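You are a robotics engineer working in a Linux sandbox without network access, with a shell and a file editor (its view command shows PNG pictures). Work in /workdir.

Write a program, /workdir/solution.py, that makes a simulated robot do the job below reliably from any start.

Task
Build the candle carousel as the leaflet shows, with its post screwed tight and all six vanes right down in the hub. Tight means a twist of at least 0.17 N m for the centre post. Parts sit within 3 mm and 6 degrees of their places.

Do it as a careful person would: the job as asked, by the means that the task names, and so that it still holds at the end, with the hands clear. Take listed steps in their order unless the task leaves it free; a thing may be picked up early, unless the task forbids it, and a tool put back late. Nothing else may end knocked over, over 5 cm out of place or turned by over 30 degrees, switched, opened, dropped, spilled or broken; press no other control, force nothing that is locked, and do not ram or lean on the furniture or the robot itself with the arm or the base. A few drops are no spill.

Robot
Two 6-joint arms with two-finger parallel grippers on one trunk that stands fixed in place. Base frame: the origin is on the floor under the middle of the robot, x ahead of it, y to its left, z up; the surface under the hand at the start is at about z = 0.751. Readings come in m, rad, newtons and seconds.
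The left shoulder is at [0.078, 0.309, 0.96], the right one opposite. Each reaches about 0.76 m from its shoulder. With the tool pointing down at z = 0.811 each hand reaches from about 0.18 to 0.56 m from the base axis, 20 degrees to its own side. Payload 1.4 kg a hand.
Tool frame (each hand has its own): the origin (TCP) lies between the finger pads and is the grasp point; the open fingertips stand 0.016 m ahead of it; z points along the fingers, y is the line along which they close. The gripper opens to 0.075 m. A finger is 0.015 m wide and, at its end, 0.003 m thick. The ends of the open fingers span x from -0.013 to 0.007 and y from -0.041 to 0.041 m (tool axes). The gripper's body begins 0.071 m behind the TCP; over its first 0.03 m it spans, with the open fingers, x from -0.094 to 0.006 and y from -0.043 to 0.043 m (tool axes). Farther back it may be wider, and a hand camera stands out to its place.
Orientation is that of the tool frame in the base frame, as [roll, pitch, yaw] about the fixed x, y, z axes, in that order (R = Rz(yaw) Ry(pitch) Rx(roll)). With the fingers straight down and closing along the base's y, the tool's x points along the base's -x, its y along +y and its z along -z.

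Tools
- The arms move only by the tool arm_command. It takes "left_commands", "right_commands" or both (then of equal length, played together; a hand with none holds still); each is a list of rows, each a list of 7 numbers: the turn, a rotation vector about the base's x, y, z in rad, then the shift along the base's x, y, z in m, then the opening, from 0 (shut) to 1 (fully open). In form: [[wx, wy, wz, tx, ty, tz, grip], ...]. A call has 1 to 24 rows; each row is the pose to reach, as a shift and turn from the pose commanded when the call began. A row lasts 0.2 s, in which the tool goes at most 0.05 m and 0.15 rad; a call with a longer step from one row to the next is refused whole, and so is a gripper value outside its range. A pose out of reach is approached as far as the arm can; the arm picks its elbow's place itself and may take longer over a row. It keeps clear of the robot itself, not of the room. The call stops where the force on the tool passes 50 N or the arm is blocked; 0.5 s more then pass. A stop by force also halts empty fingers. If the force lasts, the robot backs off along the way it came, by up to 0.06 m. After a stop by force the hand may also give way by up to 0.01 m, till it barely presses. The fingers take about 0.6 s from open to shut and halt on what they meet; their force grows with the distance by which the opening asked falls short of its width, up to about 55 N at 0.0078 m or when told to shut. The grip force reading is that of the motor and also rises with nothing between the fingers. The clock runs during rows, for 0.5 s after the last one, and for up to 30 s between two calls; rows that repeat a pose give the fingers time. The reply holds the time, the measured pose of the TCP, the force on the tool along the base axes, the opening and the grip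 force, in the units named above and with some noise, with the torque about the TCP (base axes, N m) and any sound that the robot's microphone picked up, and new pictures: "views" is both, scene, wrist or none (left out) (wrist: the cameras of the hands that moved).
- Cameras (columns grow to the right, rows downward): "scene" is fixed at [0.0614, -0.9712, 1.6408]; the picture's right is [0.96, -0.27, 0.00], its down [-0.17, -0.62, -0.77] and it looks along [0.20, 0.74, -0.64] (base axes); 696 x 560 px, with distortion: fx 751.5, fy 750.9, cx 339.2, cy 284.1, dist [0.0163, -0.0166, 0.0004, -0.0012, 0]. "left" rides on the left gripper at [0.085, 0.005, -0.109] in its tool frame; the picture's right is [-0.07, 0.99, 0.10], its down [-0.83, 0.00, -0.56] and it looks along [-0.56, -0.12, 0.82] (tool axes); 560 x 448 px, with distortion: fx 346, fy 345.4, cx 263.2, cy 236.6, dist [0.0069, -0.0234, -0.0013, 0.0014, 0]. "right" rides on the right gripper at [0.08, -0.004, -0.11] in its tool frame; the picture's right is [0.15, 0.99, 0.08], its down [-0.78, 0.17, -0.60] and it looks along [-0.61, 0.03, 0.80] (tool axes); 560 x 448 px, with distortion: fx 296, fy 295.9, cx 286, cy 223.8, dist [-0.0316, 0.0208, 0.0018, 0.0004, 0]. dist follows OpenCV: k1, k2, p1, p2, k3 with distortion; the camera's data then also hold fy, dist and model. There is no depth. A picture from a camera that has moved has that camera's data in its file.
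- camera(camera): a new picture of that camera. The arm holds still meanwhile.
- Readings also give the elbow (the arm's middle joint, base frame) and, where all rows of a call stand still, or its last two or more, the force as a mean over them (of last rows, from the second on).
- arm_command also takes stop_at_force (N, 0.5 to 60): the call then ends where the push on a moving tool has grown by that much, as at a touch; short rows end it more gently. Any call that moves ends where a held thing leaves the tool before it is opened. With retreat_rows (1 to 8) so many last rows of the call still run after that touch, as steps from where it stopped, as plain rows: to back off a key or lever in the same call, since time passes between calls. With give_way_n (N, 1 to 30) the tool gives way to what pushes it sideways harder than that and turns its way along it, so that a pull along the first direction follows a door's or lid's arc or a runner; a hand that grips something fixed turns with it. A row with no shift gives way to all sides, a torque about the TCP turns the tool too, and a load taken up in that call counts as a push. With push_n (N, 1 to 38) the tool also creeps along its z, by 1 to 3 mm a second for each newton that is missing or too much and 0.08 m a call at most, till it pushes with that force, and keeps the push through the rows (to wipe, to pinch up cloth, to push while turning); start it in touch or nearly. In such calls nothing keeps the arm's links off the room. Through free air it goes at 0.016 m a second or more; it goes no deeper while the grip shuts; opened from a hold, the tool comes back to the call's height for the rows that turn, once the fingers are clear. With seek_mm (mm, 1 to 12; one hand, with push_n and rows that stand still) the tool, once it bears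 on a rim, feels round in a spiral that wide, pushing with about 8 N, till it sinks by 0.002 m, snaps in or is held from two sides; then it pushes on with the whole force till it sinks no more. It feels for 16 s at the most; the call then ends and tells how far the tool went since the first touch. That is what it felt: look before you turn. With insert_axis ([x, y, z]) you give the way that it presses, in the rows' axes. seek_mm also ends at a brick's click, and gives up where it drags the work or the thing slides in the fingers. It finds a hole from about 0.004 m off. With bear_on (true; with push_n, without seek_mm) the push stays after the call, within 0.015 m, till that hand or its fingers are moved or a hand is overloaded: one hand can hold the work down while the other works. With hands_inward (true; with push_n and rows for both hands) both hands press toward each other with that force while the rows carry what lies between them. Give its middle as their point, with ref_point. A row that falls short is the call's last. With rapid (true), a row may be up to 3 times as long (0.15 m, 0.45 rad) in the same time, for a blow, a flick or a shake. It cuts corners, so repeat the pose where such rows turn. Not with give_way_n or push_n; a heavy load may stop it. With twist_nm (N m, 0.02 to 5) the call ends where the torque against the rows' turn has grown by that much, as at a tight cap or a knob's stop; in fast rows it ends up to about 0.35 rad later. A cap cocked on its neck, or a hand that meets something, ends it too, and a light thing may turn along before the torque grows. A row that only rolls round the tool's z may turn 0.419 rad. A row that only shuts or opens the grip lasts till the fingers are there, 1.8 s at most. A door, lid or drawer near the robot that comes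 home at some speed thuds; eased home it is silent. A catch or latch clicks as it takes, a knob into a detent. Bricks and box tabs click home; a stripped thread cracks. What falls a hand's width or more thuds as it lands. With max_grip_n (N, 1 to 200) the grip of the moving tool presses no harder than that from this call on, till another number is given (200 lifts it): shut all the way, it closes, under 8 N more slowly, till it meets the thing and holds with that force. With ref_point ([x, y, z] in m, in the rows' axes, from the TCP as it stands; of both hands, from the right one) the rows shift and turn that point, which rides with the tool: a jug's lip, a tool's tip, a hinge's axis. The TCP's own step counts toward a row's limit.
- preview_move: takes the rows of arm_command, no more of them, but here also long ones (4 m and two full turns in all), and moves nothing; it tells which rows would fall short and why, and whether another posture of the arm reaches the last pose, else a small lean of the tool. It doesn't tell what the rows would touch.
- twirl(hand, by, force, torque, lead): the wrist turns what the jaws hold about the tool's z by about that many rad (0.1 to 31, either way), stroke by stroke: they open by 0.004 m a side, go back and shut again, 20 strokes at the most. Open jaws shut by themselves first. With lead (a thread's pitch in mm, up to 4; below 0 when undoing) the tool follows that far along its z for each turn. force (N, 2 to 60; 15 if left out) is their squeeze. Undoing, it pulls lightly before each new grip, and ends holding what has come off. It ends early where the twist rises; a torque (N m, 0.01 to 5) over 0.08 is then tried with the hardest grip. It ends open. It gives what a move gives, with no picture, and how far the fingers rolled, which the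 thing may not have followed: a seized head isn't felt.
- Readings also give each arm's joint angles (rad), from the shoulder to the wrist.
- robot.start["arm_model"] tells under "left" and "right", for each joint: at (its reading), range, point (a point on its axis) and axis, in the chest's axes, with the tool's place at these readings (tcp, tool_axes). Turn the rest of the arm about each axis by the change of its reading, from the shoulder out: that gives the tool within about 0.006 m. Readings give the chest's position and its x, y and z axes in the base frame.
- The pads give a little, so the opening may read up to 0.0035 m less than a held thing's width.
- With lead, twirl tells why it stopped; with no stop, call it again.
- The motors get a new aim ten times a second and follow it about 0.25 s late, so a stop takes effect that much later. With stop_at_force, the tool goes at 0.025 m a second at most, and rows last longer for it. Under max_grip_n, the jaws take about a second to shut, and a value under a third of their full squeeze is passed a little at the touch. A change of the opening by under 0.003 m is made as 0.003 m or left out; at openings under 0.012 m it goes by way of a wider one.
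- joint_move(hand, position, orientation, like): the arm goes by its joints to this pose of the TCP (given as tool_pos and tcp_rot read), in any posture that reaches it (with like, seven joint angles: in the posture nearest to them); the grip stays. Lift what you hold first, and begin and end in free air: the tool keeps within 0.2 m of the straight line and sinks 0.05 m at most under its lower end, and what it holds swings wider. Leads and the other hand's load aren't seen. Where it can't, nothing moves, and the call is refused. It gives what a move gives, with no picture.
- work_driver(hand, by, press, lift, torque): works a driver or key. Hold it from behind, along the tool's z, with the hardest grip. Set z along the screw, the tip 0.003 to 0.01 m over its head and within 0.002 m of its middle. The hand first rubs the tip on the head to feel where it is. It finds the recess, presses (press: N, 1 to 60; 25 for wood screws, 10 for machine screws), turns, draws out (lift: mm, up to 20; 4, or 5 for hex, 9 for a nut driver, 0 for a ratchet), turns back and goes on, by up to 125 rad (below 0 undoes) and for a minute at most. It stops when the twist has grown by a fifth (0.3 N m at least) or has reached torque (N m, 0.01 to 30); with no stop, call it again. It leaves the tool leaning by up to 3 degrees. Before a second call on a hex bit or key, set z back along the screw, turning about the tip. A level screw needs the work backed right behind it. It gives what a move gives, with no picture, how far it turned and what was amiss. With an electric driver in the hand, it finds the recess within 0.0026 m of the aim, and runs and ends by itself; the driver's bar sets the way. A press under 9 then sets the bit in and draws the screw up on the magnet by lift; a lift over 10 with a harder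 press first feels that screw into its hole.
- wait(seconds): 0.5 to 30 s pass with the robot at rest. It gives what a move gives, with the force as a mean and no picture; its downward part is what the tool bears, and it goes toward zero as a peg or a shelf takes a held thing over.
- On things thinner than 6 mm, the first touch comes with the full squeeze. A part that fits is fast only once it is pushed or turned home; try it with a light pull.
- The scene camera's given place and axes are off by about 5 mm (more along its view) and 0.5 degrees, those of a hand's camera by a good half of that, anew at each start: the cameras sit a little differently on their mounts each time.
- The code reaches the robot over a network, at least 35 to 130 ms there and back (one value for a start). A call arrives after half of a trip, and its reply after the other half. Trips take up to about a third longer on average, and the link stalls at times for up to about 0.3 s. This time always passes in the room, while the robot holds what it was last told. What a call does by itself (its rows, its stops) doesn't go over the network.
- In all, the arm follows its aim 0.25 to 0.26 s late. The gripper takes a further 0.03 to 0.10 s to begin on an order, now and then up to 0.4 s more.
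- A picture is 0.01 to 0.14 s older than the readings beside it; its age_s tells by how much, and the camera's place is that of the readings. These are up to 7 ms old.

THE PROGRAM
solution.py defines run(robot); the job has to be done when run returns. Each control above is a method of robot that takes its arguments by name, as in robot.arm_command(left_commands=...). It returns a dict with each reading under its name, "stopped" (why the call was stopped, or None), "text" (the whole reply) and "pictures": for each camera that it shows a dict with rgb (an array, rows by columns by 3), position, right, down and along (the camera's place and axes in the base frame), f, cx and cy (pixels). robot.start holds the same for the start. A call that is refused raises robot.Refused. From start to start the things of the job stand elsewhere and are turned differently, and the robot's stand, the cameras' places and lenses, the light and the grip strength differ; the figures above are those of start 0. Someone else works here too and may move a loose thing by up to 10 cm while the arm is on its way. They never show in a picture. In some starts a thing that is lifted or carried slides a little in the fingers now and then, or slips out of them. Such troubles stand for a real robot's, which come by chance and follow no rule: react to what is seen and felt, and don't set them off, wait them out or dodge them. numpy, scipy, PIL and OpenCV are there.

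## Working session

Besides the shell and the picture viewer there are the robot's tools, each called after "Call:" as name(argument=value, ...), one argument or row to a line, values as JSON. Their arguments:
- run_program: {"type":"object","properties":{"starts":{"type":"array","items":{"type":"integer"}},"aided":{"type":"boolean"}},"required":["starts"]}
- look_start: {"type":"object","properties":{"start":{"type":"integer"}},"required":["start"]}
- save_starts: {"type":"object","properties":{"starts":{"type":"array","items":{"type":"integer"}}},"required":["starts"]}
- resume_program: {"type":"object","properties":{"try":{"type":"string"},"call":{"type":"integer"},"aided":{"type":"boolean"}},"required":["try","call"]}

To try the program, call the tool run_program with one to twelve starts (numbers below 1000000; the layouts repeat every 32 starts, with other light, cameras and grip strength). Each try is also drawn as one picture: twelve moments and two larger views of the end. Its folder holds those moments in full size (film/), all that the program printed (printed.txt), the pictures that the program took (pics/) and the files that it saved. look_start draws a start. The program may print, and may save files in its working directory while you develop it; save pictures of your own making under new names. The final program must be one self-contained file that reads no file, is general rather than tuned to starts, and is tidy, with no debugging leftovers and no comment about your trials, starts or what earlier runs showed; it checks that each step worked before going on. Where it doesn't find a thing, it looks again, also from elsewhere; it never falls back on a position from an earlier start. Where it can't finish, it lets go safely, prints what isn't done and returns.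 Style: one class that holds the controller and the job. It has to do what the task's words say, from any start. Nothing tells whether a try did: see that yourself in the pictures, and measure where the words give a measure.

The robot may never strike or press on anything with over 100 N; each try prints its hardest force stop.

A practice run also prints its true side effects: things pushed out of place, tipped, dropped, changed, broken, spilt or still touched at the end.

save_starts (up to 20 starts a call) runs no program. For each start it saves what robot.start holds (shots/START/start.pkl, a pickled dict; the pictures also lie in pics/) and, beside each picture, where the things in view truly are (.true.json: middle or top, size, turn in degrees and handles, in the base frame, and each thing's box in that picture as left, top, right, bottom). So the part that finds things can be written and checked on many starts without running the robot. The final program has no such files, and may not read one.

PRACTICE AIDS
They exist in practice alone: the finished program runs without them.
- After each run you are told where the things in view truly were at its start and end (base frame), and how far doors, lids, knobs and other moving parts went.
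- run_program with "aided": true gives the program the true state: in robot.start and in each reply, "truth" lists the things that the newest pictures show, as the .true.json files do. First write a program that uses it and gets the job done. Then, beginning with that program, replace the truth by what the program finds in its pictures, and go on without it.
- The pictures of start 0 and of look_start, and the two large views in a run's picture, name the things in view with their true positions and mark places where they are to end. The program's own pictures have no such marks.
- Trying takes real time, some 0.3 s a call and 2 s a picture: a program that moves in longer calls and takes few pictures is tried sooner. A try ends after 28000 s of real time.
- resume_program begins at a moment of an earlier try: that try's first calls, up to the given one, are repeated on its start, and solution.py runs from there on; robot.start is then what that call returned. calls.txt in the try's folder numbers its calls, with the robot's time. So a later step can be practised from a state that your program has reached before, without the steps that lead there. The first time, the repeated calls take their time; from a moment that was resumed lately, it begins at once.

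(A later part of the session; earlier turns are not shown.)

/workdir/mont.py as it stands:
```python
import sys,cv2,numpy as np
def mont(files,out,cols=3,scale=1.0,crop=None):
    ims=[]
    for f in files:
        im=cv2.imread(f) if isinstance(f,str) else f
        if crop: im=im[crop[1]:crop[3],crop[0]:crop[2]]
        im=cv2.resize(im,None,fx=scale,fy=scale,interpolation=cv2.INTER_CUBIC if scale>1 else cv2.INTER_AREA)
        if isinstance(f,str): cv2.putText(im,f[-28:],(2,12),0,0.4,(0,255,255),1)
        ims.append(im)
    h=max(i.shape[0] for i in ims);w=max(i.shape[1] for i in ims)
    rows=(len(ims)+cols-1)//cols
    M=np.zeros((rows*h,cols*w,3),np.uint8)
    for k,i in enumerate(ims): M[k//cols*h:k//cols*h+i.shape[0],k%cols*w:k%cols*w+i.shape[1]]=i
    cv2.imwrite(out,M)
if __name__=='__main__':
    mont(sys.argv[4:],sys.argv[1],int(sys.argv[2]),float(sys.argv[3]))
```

```bash
cd /workdir && ls && wc -l src/*.py dev.py core.py fake.py x*.py && cat src/a_geom.py src/b_shapes.py
```

```text
__pycache__
cal.pkl
core.py
dev.py
e1.py
e2.py
e3.py
f1.py
f2.py
f3.py
f4.py
f5.py
f6.py
f7.py
f8.py
f9.py
fake.py
kin.py
mk.sh
mont.py
pics
runs
shots
sn.py
solution.py
src
start0
top.py
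tr.py
v
vis0.py
x1.py
x2.py
x3.py
x4.py
x5.py
x6.py
xlib.py
  139 src/a_geom.py
   73 src/b_shapes.py
  226 src/c_vision.py
   71 src/d_room.py
  370 src/m_class.py
   60 dev.py
   42 core.py
   23 fake.py
   35 x1.py
   27 x2.py
   19 x3.py
   31 x4.py
   33 x5.py
   33 x6.py
   36 xlib.py
 1218 total
"""Builds the candle carousel: post, four candles, hub and six vanes, in the leaflet's order.

Every part is found by fitting its outline to the hand cameras' pictures. The arms first
calibrate themselves on the carousel's base; from then on all poses are true ones, in metres
in the robot's base frame. The parts' own measures are in millimetres at their smallest size.
"""
from types import SimpleNamespace as Record

import cv2
import numpy as np
from numpy.linalg import inv, norm
from scipy.optimize import least_squares
from scipy.spatial import ConvexHull
from scipy.spatial.transform import Rotation

DEG = np.pi / 180
MM = 1e-3
X, Y, Z = np.eye(3)


# ---------------------------------------------------------------- poses

def pose(turn=(0, 0, 0), place=(0, 0, 0)):
    """4 x 4 poses from rotation vectors and places (one or many)."""
    turn, place = np.broadcast_arrays(np.asarray(turn, float), np.asarray(place, float))
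    T = np.zeros(turn.shape[:-1] + (4, 4))
    T[..., :3, :3] = Rotation.from_rotvec(turn.reshape(-1, 3).copy()).as_matrix().reshape(turn.shape + (3,))
    T[..., :3, 3] = place
    T[..., 3, 3] = 1
    return T


def shift(by):
    return pose(place=by)


def frame(place, z, x):
    """The pose at this place with this z axis, its x axis as near to x as can be."""
    T = shift(place)
    T[:3, 2] = unit(z)
    T[:3, 1] = unit(np.cross(z, x))
    T[:3, 0] = np.cross(T[:3, 1], T[:3, 2])
    return T


def about(point, turn):
    """A turn about an axis through this point."""
    return pose(turn, point) @ shift(-np.asarray(point))


def twist(T):
    """Rotation vector and place of a pose, as six numbers."""
    return np.concatenate([Rotation.from_matrix(T[..., :3, :3]).as_rotvec(), T[..., :3, 3]], -1)


def between(A, B, parts):
    """Poses on the straight way from A to B."""
    parts = np.asarray(parts)[:, None]
    T = pose(parts * twist(B @ inv(A))[:3]) @ A
    T[:, :3, 3] = A[:3, 3] + parts * (B[:3, 3] - A[:3, 3])
    return T


def apply(T, points):
    return np.asarray(points) @ T[:3, :3].T + T[:3, 3]


def unit(v):
    return v / np.maximum(norm(v, axis=-1, keepdims=True), 1e-12)


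def heading(v):
    return np.arctan2(v[..., 1], v[..., 0])


def angle(a, b):
    return np.arccos(np.clip((unit(a) * unit(b)).sum(-1), -1, 1))


def wrap(a, period=2 * np.pi):
    return (a + period / 2) % period - period / 2


def grid(*axes):
    """All combinations of the values, one per row."""
    return np.stack(np.meshgrid(*axes, indexing="ij"), -1).reshape(-1, len(axes)).astype(float)


# ---------------------------------------------------------------- the arm

SHOULDER_OUT, UPPER_ARM, WRIST_LINK = 0.02, 0.264, 0.074
FOREARM, FOREARM_BEND = np.hypot(0.245, 0.06), np.arctan2(0.06, 0.245)
WRIST_TO_TCP = np.array([0.044, 0, 0.1663])
TOOL_AHEAD = pose(Y * np.pi / 2)
JOINT_LOW = np.array([-2.5, -1.53, 0.035, -1.535, -1.535, -2.059])
JOINT_HIGH = np.array([2.5, 2.05, 3.05, 1.535, 1.535, 2.059])
OPEN = 0.075


def forward(shoulder, q):
    """Tool pose, and the places of elbow, wrist pitch joint and wrist, for joint angles."""
    q = np.asarray(q)[..., None]
    out = np.cos(q[..., 0, :]) * X + np.sin(q[..., 0, :]) * Y
    upper = q[..., 1, :]
    fore = upper + q[..., 2, :] - FOREARM_BEND
    last = upper + q[..., 2, :] + q[..., 3, :]
    elbow = shoulder + SHOULDER_OUT * out + UPPER_ARM * (np.sin(upper) * out + np.cos(upper) * Z)
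    knuckle = elbow + FOREARM * (np.sin(fore) * out + np.cos(fore) * Z)
    wrist = knuckle + WRIST_LINK * (np.sin(last) * out + np.cos(last) * Z)
    T = (pose(q[..., 0, :] * Z, wrist) @ pose((last - np.pi / 2) * Y) @ pose(q[..., 4, :] * Z)
         @ pose(q[..., 5, :] * X) @ TOOL_AHEAD @ shift(WRIST_TO_TCP))
    return T, elbow, knuckle, wrist


def jacobian(shoulder, q):
    """Turn and shift of the tool for each joint's motion, one joint per row."""
    T, moved = forward(shoulder, q)[0], forward(shoulder, q + 1e-5 * np.eye(6))[0]
    return np.c_[twist(moved @ inv(T))[:, :3], moved[:, :3, 3] - T[:3, 3]] / 1e-5


def inverse(shoulder, T):
    """Joint angles for tool poses, and how far they stay from the arm's limits (below 0: out of reach)."""
    wrist = T[..., :3, 3] - T[..., :3, :3] @ WRIST_TO_TCP - shoulder
    swing = heading(wrist)
    R = pose(-swing[..., None] * Z) @ T @ TOOL_AHEAD.T
    pitch = np.arctan2(-R[..., 2, 0], R[..., 0, 0])
    side = np.arcsin(np.clip(R[..., 1, 0], -1, 1))
    roll = np.arctan2(-R[..., 1, 2], R[..., 1, 1])
    out = norm(wrist[..., :2], axis=-1) - SHOULDER_OUT - WRIST_LINK * np.cos(pitch)
    up = wrist[..., 2] + WRIST_LINK * np.sin(pitch)
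    stretch = (out ** 2 + up ** 2 - UPPER_ARM ** 2 - FOREARM ** 2) / (2 * UPPER_ARM * FOREARM)
    bend = np.arccos(np.clip(stretch, -1, 1))
    upper = np.arctan2(out, up) - np.arctan2(FOREARM * np.sin(bend), UPPER_ARM + FOREARM * np.cos(bend))
    elbow = bend + FOREARM_BEND
    q = np.stack([swing, upper, elbow, pitch + np.pi / 2 - upper - elbow, side, roll], -1)
    slack = np.minimum(q - JOINT_LOW, JOINT_HIGH - q).min(-1)
    return q, np.minimum(slack, 1.5 * (0.96 - stretch))


# ---------------------------------------------------------------- shapes

BASE_R, BASE_TOP, WASHER_TOP, STUD_TOP = 70, 16.6, 20.4, 28.6
CUP_TOP, CUP_R, CUP_BORE = 31, 9.75, 7.15
CUPS = 48.05 * unit(np.array([[1., 1, 0], [-1, 1, 0], [-1, -1, 0], [1, -1, 0]]))
POST_R, POST_TOP, PIN_TOP = 10.5, 118, 145.6
CANDLE_R, CANDLE_TOP = 6, 70
HUB_R, HUB_TOP, SLOT_R = 24, 24, 15.45
STEM_HALF, TAB_DEPTH, BLADE_END = 5.8, 22.8, 81.35


def ring(radius, z, centre=(0, 0), count=32):
    a = np.arange(count) * 2 * np.pi / count
    return np.c_[centre[0] + radius * np.cos(a), centre[1] + radius * np.sin(a), np.full(count, z)]


def lathe(*profile, centre=(0, 0), count=32):
    return np.vstack([ring(radius, z, centre, count) for radius, z in profile])


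def make_shape(pieces, marks=(), scale=MM):
    """A shape from convex pieces (corners, stuff) and flat marks on them (corners, stuff, sign).

    A mark's sign is 1 where the stuff lies inside it and -1 where it lies around it.
    """
    items = [Record(corners=c * scale, stuff=stuff, sign=1) for c, stuff in pieces]
    for item in items:
        item.planes = np.unique(ConvexHull(item.corners).equations.round(6), axis=0)
        item.centre = (item.corners.min(0) + item.corners.max(0)) / 2
        item.radius = norm(item.corners - item.centre, axis=1).max()
    return Record(pieces=items, marks=[Record(corners=c * scale, stuff=s, sign=g) for c, s, g in marks])


def part_shapes(scale):
    """The shapes of the carousel's parts at this scale (metres per nominal millimetre)."""
    cups = [(lathe((CUP_R, BASE_TOP), (CUP_R, CUP_TOP), centre=c), "brass") for c in CUPS]
    rims = [(ring(r, CUP_TOP, c), "brass", sign) for c in CUPS for r, sign in ((CUP_R, 1), (CUP_BORE, -1))]
    disc = lathe((BASE_R, 2.9), (BASE_R, 11.8), (65, 16.3), count=72)
    washer = lathe((12.75, BASE_TOP), (12.75, WASHER_TOP))
    post = [(lathe((12.65, 0), (12.65, 7), (10.4, 10.5)), "brown"),
            (lathe((10.4, 10.5), (6.6, 26.6)), "brown"),
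            (lathe((6.6, 26.6), (6.5, 74.3)), "brown"),
            (lathe((6.5, 74.3), (POST_R, 86.4), (POST_R, POST_TOP - 2.3), (8, POST_TOP)), "brown"),
            (lathe((1.5, POST_TOP), (1.5, PIN_TOP), count=8), None)]
    candle = lathe((CANDLE_R, 0), (CANDLE_R, CANDLE_TOP - 3), (2, CANDLE_TOP), count=24)
    hub = lathe((HUB_R - .8, 0), (HUB_R, .8), (HUB_R, HUB_TOP - .8), (HUB_R - .8, HUB_TOP), count=60)
    slot = grid([SLOT_R - 5.25, SLOT_R + 5.25], [-2.33, 2.33], [HUB_TOP])
    slots = [(apply(pose(k * 60 * DEG * Z), slot), "red", -1) for k in range(6)]
    corner = np.linspace(104.6, 0, 7) * DEG
    half = np.vstack([[31.6, 10.27], np.c_[BLADE_END - 7.4 + 7.4 * np.cos(corner), 13.66 + 7.4 * np.sin(corner)]])
    blade = np.array([[x, y * side, z] for x, y in half for side in (-1, 1) for z in (-1, 1)])
    vane = [apply(pose(30 * DEG * X), blade), grid([-4.65, 36], [-1.9, 1.9], [-STEM_HALF, STEM_HALF]),
            grid([-4.65, 4.65], [-1.9, 1.9], [-TAB_DEPTH, STEM_HALF])]
    stand = [(disc, "blue")] + cups + [(corners + Z * WASHER_TOP, stuff) for corners, stuff in post]
    return {"base": make_shape([(disc, "blue"), (washer, "brass")] + cups, rims, scale),
            "stand": make_shape(stand, rims, scale),
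            "post": make_shape(post, (), scale),
            "candle": make_shape([(candle, "red")], (), scale),
            "hub": make_shape([(hub, "red")], slots, scale),
            "vane": make_shape([(corners, "pale") for corners in vane], (), scale)}


def gripper_shape(opening):
    """Fingers and body of a gripper, in its tool frame."""
    cuts = np.array([[[5.3, 0, 16], [5.3, 2.6, 16], [-6.7, 0, 16], [-6.7, 2.6, 16]],
                     [[4.8, 0, -11], [4.8, 8.4, -11], [-29.5, .5, -11], [-29.5, 8.4, -11]],
                     [[6.2, 3, -58], [6.2, 26.2, -58], [-80, 6.4, -58], [-80, 26.2, -58]]]) + Y * opening / MM / 2
    fingers = [(cuts[k:k + 2].reshape(-1, 3) * [1, side, 1], "dark") for k in (0, 1) for side in (-1, 1)]
    wide = max(45, opening / MM / 2 + 30)
    return make_shape(fingers + [(grid([-95, 9], [-wide, wide], [-92, -57]), None),
                                 (grid([-72, -16], [-28, 28], [-200, -92]), None)])
```

```bash
cd /workdir && cat src/c_vision.py src/d_room.py
```

```text
# ---------------------------------------------------------------- pictures

ROUGH = ((12, False), (8, False), (5, False), (3, False), (2, True), (1.5, True))
CLOSE = ROUGH[1:]
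FINE = ROUGH[3:]


def step(x):
    return 0.5 + 0.5 * np.tanh(x / 2)


def colour_maps(rgb, white):
    """How much each pixel looks like each stuff, from 0 to 1."""
    logs = np.log(cv2.GaussianBlur(rgb, (0, 0), 0.8) / white + 6)
    warm, yellow, light = logs[..., 0] - logs[..., 1], logs[..., 1] - logs[..., 2], logs.max(2)
    return {"red": step((warm - 0.55 - 0.5 * yellow) / 0.06),
            "blue": step((-yellow - 0.15) / 0.04),
            "brass": step((yellow - 0.4) / 0.08) * step((0.6 * yellow - warm) / 0.05),
            "brown": step((warm - 0.3) / 0.04) * step((yellow - 0.15) / 0.04),
            "pale": (step((yellow - 0.1) / 0.03) * step((warm + 0.04) / 0.03) * step((light - 4.5) / 0.1)
                     * step((0.8 * yellow + 0.04 - warm) / 0.03)),
            "dark": np.clip(5 - light, 0, 1.2)}


def camera_pose(picture):
    return frame(picture["position"], np.array(picture["along"]), np.array(picture["right"]))


def make_view(picture, white=np.ones(3, np.float32)):
    """A picture freed of its lens distortion, with its colour maps and its camera's pose."""
    focal = np.array([picture["f"], picture.get("fy", picture["f"])])
    centre = np.array([picture["cx"], picture["cy"]])
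    K = np.array([[focal[0], 0, centre[0]], [0, focal[1], centre[1]], [0, 0, 1]])
    height, width = picture["rgb"].shape[:2]
    dist = np.array(picture.get("dist", np.zeros(5)), float)
    u, v = cv2.initUndistortRectifyMap(K, dist, None, K, (width, height), cv2.CV_32FC1)
    rgb = cv2.remap(np.asarray(picture["rgb"], np.float32), u, v, cv2.INTER_CUBIC,
                    borderMode=cv2.BORDER_REPLICATE).clip(0, 255)
    valid = ((u > 1) & (u < width - 2) & (v > 1) & (v < height - 2)).astype(np.float32)
    return Record(rgb=rgb, valid=valid, focal=focal, centre=centre, T=camera_pose(picture),
                  maps=colour_maps(rgb, white), hands=[])


def project(view, points):
    p = apply(inv(view.T), points)
    return p[..., :2] / np.maximum(p[..., 2:], 0.005) * view.focal + view.centre


def rays(view, pixels):
    flat = (np.asarray(pixels) - view.centre) / view.focal
    return unit(np.concatenate([flat, np.ones_like(flat[..., :1])], -1)) @ view.T[:3, :3].T


def on_level(view, pixels, z):
    """Where the pixels' rays meet the height z."""
    ray = rays(view, pixels)
    return view.T[:3, 3] + ray * (z - view.T[2, 3]) / np.minimum(ray[..., 2:], -1e-3)


def sample(image, pixels):
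    pixels = pixels.astype(np.float32)
    return cv2.remap(image, pixels[..., 0], pixels[..., 1], cv2.INTER_LINEAR)


def silhouette(view, things, stuff=False):
    """Mask of the things in the picture; with stuff, only where that stuff shows."""
    mask = np.zeros(view.valid.shape, np.uint8)
    for thing in things:
        for piece in thing.shape.pieces:
            corners = apply(thing.T, piece.corners)
            if apply(inv(view.T), corners)[:, 2].max() > 0.01:
                hull = cv2.convexHull((project(view, corners).clip(-2e4, 2e4) * 16).astype(np.int32))
                cv2.fillConvexPoly(mask, hull, int(stuff in (False, piece.stuff)), shift=4)
    return mask


def first_hit(piece, eye, ends, swell=0.0):
    """How far along the ways from eye to ends (1: at the end) each enters the piece; inf where it misses."""
    way = ends - eye
    hit = np.full(len(way), np.inf)
    near = norm(np.cross(unit(way), piece.centre - eye), axis=1) < piece.radius + 2 * swell
    if near.any():
        slope = way[near] @ piece.planes[:, :3].T + 1e-15
        part = (swell - piece.planes[:, :3] @ eye - piece.planes[:, 3]) / slope
        enter, leave = np.where(slope < 0, part, 0).max(1), np.where(slope > 0, part, np.inf).min(1)
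        hit[near] = np.where(enter < leave, enter, np.inf)
    return hit


def outline(view, thing, others, gap):
    """Points on the thing's visible edges (in its own frame), their picture normals and their items."""
    items = thing.shape.pieces + thing.shape.marks
    points, normals, owner = [np.zeros((0, 3))], [np.zeros((0, 2))], [np.zeros(0, int)]
    for k, item in enumerate(items):
        if item.stuff is None:
            continue
        pixels = project(view, apply(thing.T, item.corners))
        a = cv2.convexHull(pixels.astype(np.float32), returnPoints=False)[:, 0]
        b = np.roll(a, -1)
        length = norm(pixels[b] - pixels[a], axis=1)
        along, ends = unit(pixels[b] - pixels[a]), np.cumsum(length)
        at = np.arange(gap / 2, min(ends[-1], 2500), gap)
        before, side, after = (np.searchsorted(ends, (at + d) % max(ends[-1], 1e-9)) for d in (-1.5, 0, 1.5))
        straight = (along[before] * along[after]).sum(1) > 0.7
        at, side = at[straight], side[straight]
        part = ((ends[side] - at) / length[side])[:, None]
        points.append(item.corners[a[side]] * part + item.corners[b[side]] * (1 - part))
        normals.append(along[side, ::-1] * [1, -1])
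        owner.append(np.full(len(at), k))
    points, normals, owner = np.vstack(points), np.vstack(normals), np.concatenate(owner)
    camera = inv(thing.T) @ view.T
    eye = camera[:3, 3]
    far = norm(points - eye, axis=1)
    beside = points + normals @ camera[:3, :2].T * (2 * far / view.focal[0])[:, None]
    keep = np.ones(len(points), bool)
    for k, piece in enumerate(thing.shape.pieces):
        alike = np.array([item.stuff == piece.stuff for item in items])[owner]
        covered = first_hit(piece, eye, points) < 1 - 0.4 * MM / far
        merged = first_hit(piece, eye, beside) < np.where(alike, np.inf, 1 - 4 * MM / far)
        keep &= (owner == k) | ~(covered | merged & (owner < len(thing.shape.pieces)))
    total = max(keep.sum(), 1)
    for other in others:
        into = inv(other.T) @ thing.T
        start, ends = apply(into, eye), apply(into, points)
        for piece in other.shape.pieces:
            keep &= first_hit(piece, start, ends, 0.8 * MM) > 1 - 2 * MM / far
    return points[keep], normals[keep], owner[keep], total


def find_edges(view, thing, others, reach, sharp):
    """Seeks each outline point's edge across the outline: by the stuff's colour map or, sharp, by any contrast."""
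    points, normals, owner, total = outline(view, thing, others + view.hands, 2 if sharp else 3)
    if len(points) == 0:
        return Record(points=points, normals=normals, pixels=normals, weight=np.zeros(0), total=total)
    items = thing.shape.pieces + thing.shape.marks
    pixels = project(view, apply(thing.T, points))
    offsets = np.arange(-reach - 3, reach + 3.01, 0.5)
    lines = pixels[:, None] + offsets[:, None] * normals[:, None]
    stuff = np.zeros(lines.shape[:2])
    for k in np.unique(owner):
        stuff[owner == k] = items[k].sign * sample(view.maps[items[k].stuff], lines[owner == k])
    count = len(offsets) - 12
    score = sum(stuff[:, 6 - j:6 - j + count] - stuff[:, 6 + j:6 + j + count] for j in (2, 4, 6)) / 3
    weight = np.clip((score.max(1) - 0.2) / 0.4, 0, 1)
    if sharp:
        rgb = sum(sample(view.rgb, lines + d * normals[:, None, ::-1] * [1, -1]) for d in (-1, 0, 1)) / 3
        score = norm(rgb[:, 8:-4] + rgb[:, 7:-5] - rgb[:, 5:-7] - rgb[:, 4:-8], axis=2) / 2
        weight = np.clip((score.max(1) - 6) / 25, 0, 1) * (0.3 + 0.7 * weight)
    offsets, row = offsets[6:-6], np.arange(len(points))
    best = (score * np.exp(-0.35 * (offsets / reach) ** 2)).argmax(1)
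    for _ in range(2):
        best = best.clip(1, count - 2)
        best += np.stack([score[row, best + d] for d in (-1, 0, 1)]).argmax(0) - 1
    weight = weight * ((best > 0) & (best < count - 1))
    best = best.clip(1, count - 2)
    left, top, right = (score[row, best + d] for d in (-1, 0, 1))
    offset = offsets[best] + 0.5 * np.clip(0.5 * (left - right) / np.minimum(left - 2 * top + right, -1e-6), -1, 1)
    seen = sample(view.valid, lines).min(1) > 0.99
    return Record(points=points[seen], normals=normals[seen], weight=weight[seen], total=total,
                  pixels=(pixels + offset[:, None] * normals)[seen])


def fit(views, things, others=(), passes=ROUGH, view_doubt=(0.4 * DEG, 1.5 * MM)):
    """Moves the things till their outlines lie on the pictures' edges.

    Each thing's doubt (six spreads in its own frame) ties it to the pose it came with. The first
    view counts as exact; the others' cameras may give by view_doubt. Sets each thing's match (the
    share of its visible outline that found an edge), seen (the share that is visible) and spread.
    """
    views = [Record(**vars(view)) for view in views]
    bodies = list(things) + views[1:]
    anchors = [body.T for body in bodies]
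    ties = np.concatenate([thing.doubt for thing in things] + [np.repeat(view_doubt, 3)] * (len(views) - 1)) ** -2.0
    for reach, sharp in passes:
        found = [(i, j, find_edges(view, thing, [o for o in [*things, *others] if o is not thing], reach, sharp))
                 for i, thing in enumerate(things) for j, view in enumerate(views)]
        for width in max(reach / 4, 0.5) * np.array([2, 1, 1]):
            H = np.diag(ties)
            g = ties * np.concatenate([twist(inv(body.T) @ anchor) for body, anchor in zip(bodies, anchors)])
            for i, j, edges in found:
                view = views[j]
                into = inv(view.T) @ things[i].T
                p = apply(into, edges.points)
                edges.miss = ((edges.pixels - p[:, :2] / p[:, 2:] * view.focal - view.centre) * edges.normals).sum(1)
                pull = edges.normals * view.focal / p[:, 2:]
                pull = np.c_[pull, -(pull * p[:, :2]).sum(1) / p[:, 2]]
                J = np.zeros((len(p), len(ties)))
                J[:, 6 * i:6 * i + 6] = np.c_[np.cross(edges.points, pull @ into[:3, :3]), pull @ into[:3, :3]]
                if j:
                    column = 6 * (len(things) + j - 1)
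                    J[:, column:column + 6] = -np.c_[np.cross(p, pull), pull]
                weight = edges.weight / (width ** 2 + edges.miss ** 2) / 3
                H += J.T @ (J * weight[:, None])
                g += J.T @ (weight * edges.miss)
            for body, change in zip(bodies, np.linalg.solve(H, g).reshape(-1, 6)):
                body.T = body.T @ pose(change[:3], change[3:])
    covariance = inv(H)
    for i, thing in enumerate(things):
        mine = [edges for k, _, edges in found if k == i]
        good = np.concatenate([(abs(edges.miss) < 1) & (edges.weight > 0.2) for edges in mine])
        thing.match = good.sum() / max(len(good), 12)
        thing.seen = max(len(edges.points) / edges.total for edges in mine)
        thing.spread = covariance[6 * i:6 * i + 6, 6 * i:6 * i + 6]
    return views


def slide_onto(view, thing, stuff, reach):
    """Moves the thing across the picture, by up to reach pixels, onto the best patch of its stuff."""
    inner = silhouette(view, [thing], stuff)
    outer = cv2.dilate(inner, np.ones((11, 11), np.uint8))
    x, y, w, h = cv2.boundingRect(outer)
    if w == 0:
        return
    evidence = (view.maps[stuff] - 0.5) * view.valid * (1 - silhouette(view, view.hands))
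    evidence = np.pad(evidence.astype(np.float32), reach)[y:y + h + 2 * reach, x:x + w + 2 * reach]
    score = cv2.matchTemplate(evidence, (2.0 * inner - outer).astype(np.float32)[y:y + h, x:x + w], cv2.TM_CCORR)
    middle = np.array([x + w / 2, y + h / 2])
    old, new = rays(view, [middle, middle + cv2.minMaxLoc(score)[3] - reach])
    thing.T = about(view.T[:3, 3], np.cross(old, new)) @ thing.T


def doubt(lean, turn, across, along=None):
    """Spreads of a pose in its own frame, from degrees and millimetres; turn and along are about its z."""
    return np.array([lean * DEG, lean * DEG, turn * DEG, across * MM, across * MM, (along or across) * MM])


# ---------------------------------------------------------------- clearance

def block(low, high, round_=0.0, T=np.eye(4), scale=1.0):
    """A box between two corners in the frame T, its upright edges rounded."""
    low, high = np.array(low) * scale, np.array(high) * scale
    return Record(T=T @ shift((low + high) / 2), half=(high - low) / 2, round=round_ * scale)


def column(radius, low, high, centre=(0, 0), scale=1.0):
    x, y = centre[:2]
    return block((x - radius, y - radius, low), (x + radius, y + radius, high), radius, scale=scale)


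def part_blocks(scale):
    """The parts as obstacles."""
    base = [column(BASE_R, 0, BASE_TOP, scale=scale)] + [column(CUP_R, 0, CUP_TOP, cup, scale) for cup in CUPS]
    post = [column(11, 0, POST_TOP, scale=scale), column(2, 0, PIN_TOP, scale=scale)]
    return {"base": base, "post": post, "stand": base + placed(post, shift(Z * WASHER_TOP * scale)),
            "candle": [column(CANDLE_R, 0, CANDLE_TOP + 5, scale=scale)],
            "hub": [column(HUB_R, 0, HUB_TOP, scale=scale)],
            "vane": [block((-5, -2, -STEM_HALF), (36, 2, STEM_HALF), scale=scale),
                     block((-5, -2, -TAB_DEPTH), (5, 2, 0), scale=scale),
                     block((31, -15, -1), (55, 15, 1), T=pose(30 * DEG * X), scale=scale),
                     block((50, -21, -1), (BLADE_END, 21, 1), 7, pose(30 * DEG * X), scale)]}


def placed(blocks, T):
    return [Record(T=T @ b.T, half=b.half, round=b.round) for b in blocks]


def distance(blocks, points, far=0.06):
    """Distance of each point from the nearest block, up to far."""
    flat = points.reshape(-1, 3)
    columns = np.ascontiguousarray(flat.T)
    result = np.full(len(flat), far)
    for b in blocks:
        span = abs(b.T[:3, :3]) @ b.half + far
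        near = np.flatnonzero(abs(columns[2] - b.T[2, 3]) < span[2])
        for axis in (1, 0):
            near = near[abs(columns[axis, near] - b.T[axis, 3]) < span[axis]]
        p = abs((flat[near] - b.T[:3, 3]) @ b.T[:3, :3]) - b.half + [b.round, b.round, 0]
        side = np.hypot(*np.maximum(p[:, :2], 0).T) + np.minimum(np.maximum(p[:, 0], p[:, 1]), 0) - b.round
        d = np.hypot(np.maximum(side, 0), np.maximum(p[:, 2], 0)) + np.minimum(np.maximum(side, p[:, 2]), 0)
        result[near] = np.minimum(result[near], d)
    return result.reshape(points.shape[:-1])


def block_dots(blocks):
    """Points that fill the blocks, about a centimetre apart."""
    dots = []
    for b in blocks:
        p = grid(*[np.linspace(-h, h, int(h / 0.006) + 2) for h in b.half])
        core = p[:, :2].clip(b.round - b.half[:2], b.half[:2] - b.round)
        p[:, :2] = core + unit(p[:, :2] - core) * np.minimum(norm(p[:, :2] - core, axis=1), b.round)[:, None]
        dots.append(apply(b.T, p))
    return np.vstack(dots)


def hand_balls(opening, camera):
    """Gripper and camera as balls (x, y, z, radius) in the tool frame."""
    cuts = ((16, -6.7, 2.8, 2), (8, -13.5, 4.4, 3), (0, -20, 6, 4), (-11, -29.5, 8.4, 4),
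            (-25, -44, 14, 5), (-40, -64, 20, 6), (-55, -94, 26, 7))
    fingers = [[x, side * (opening / MM / 2 + y), z, 0] for z, back, thick, count in cuts
               for x in np.linspace(back, 5.5, count) for y in (0, thick) for side in (-1, 1)]
    body = [[x, y, -77, 16] for x in (-82, -56, -31, -6) for y in (-30, 0, 30)]
    body += [[-44, 0, z, 32] for z in (-110, -140, -170)]
    lens = apply(camera, [0, 0, -0.014])
    rod = np.c_[np.linspace([-0.016, 0, -0.12], lens, 7), [0.007] * 6 + [0.021]]
    return np.vstack([np.array(fingers + body) * MM, rod])
```

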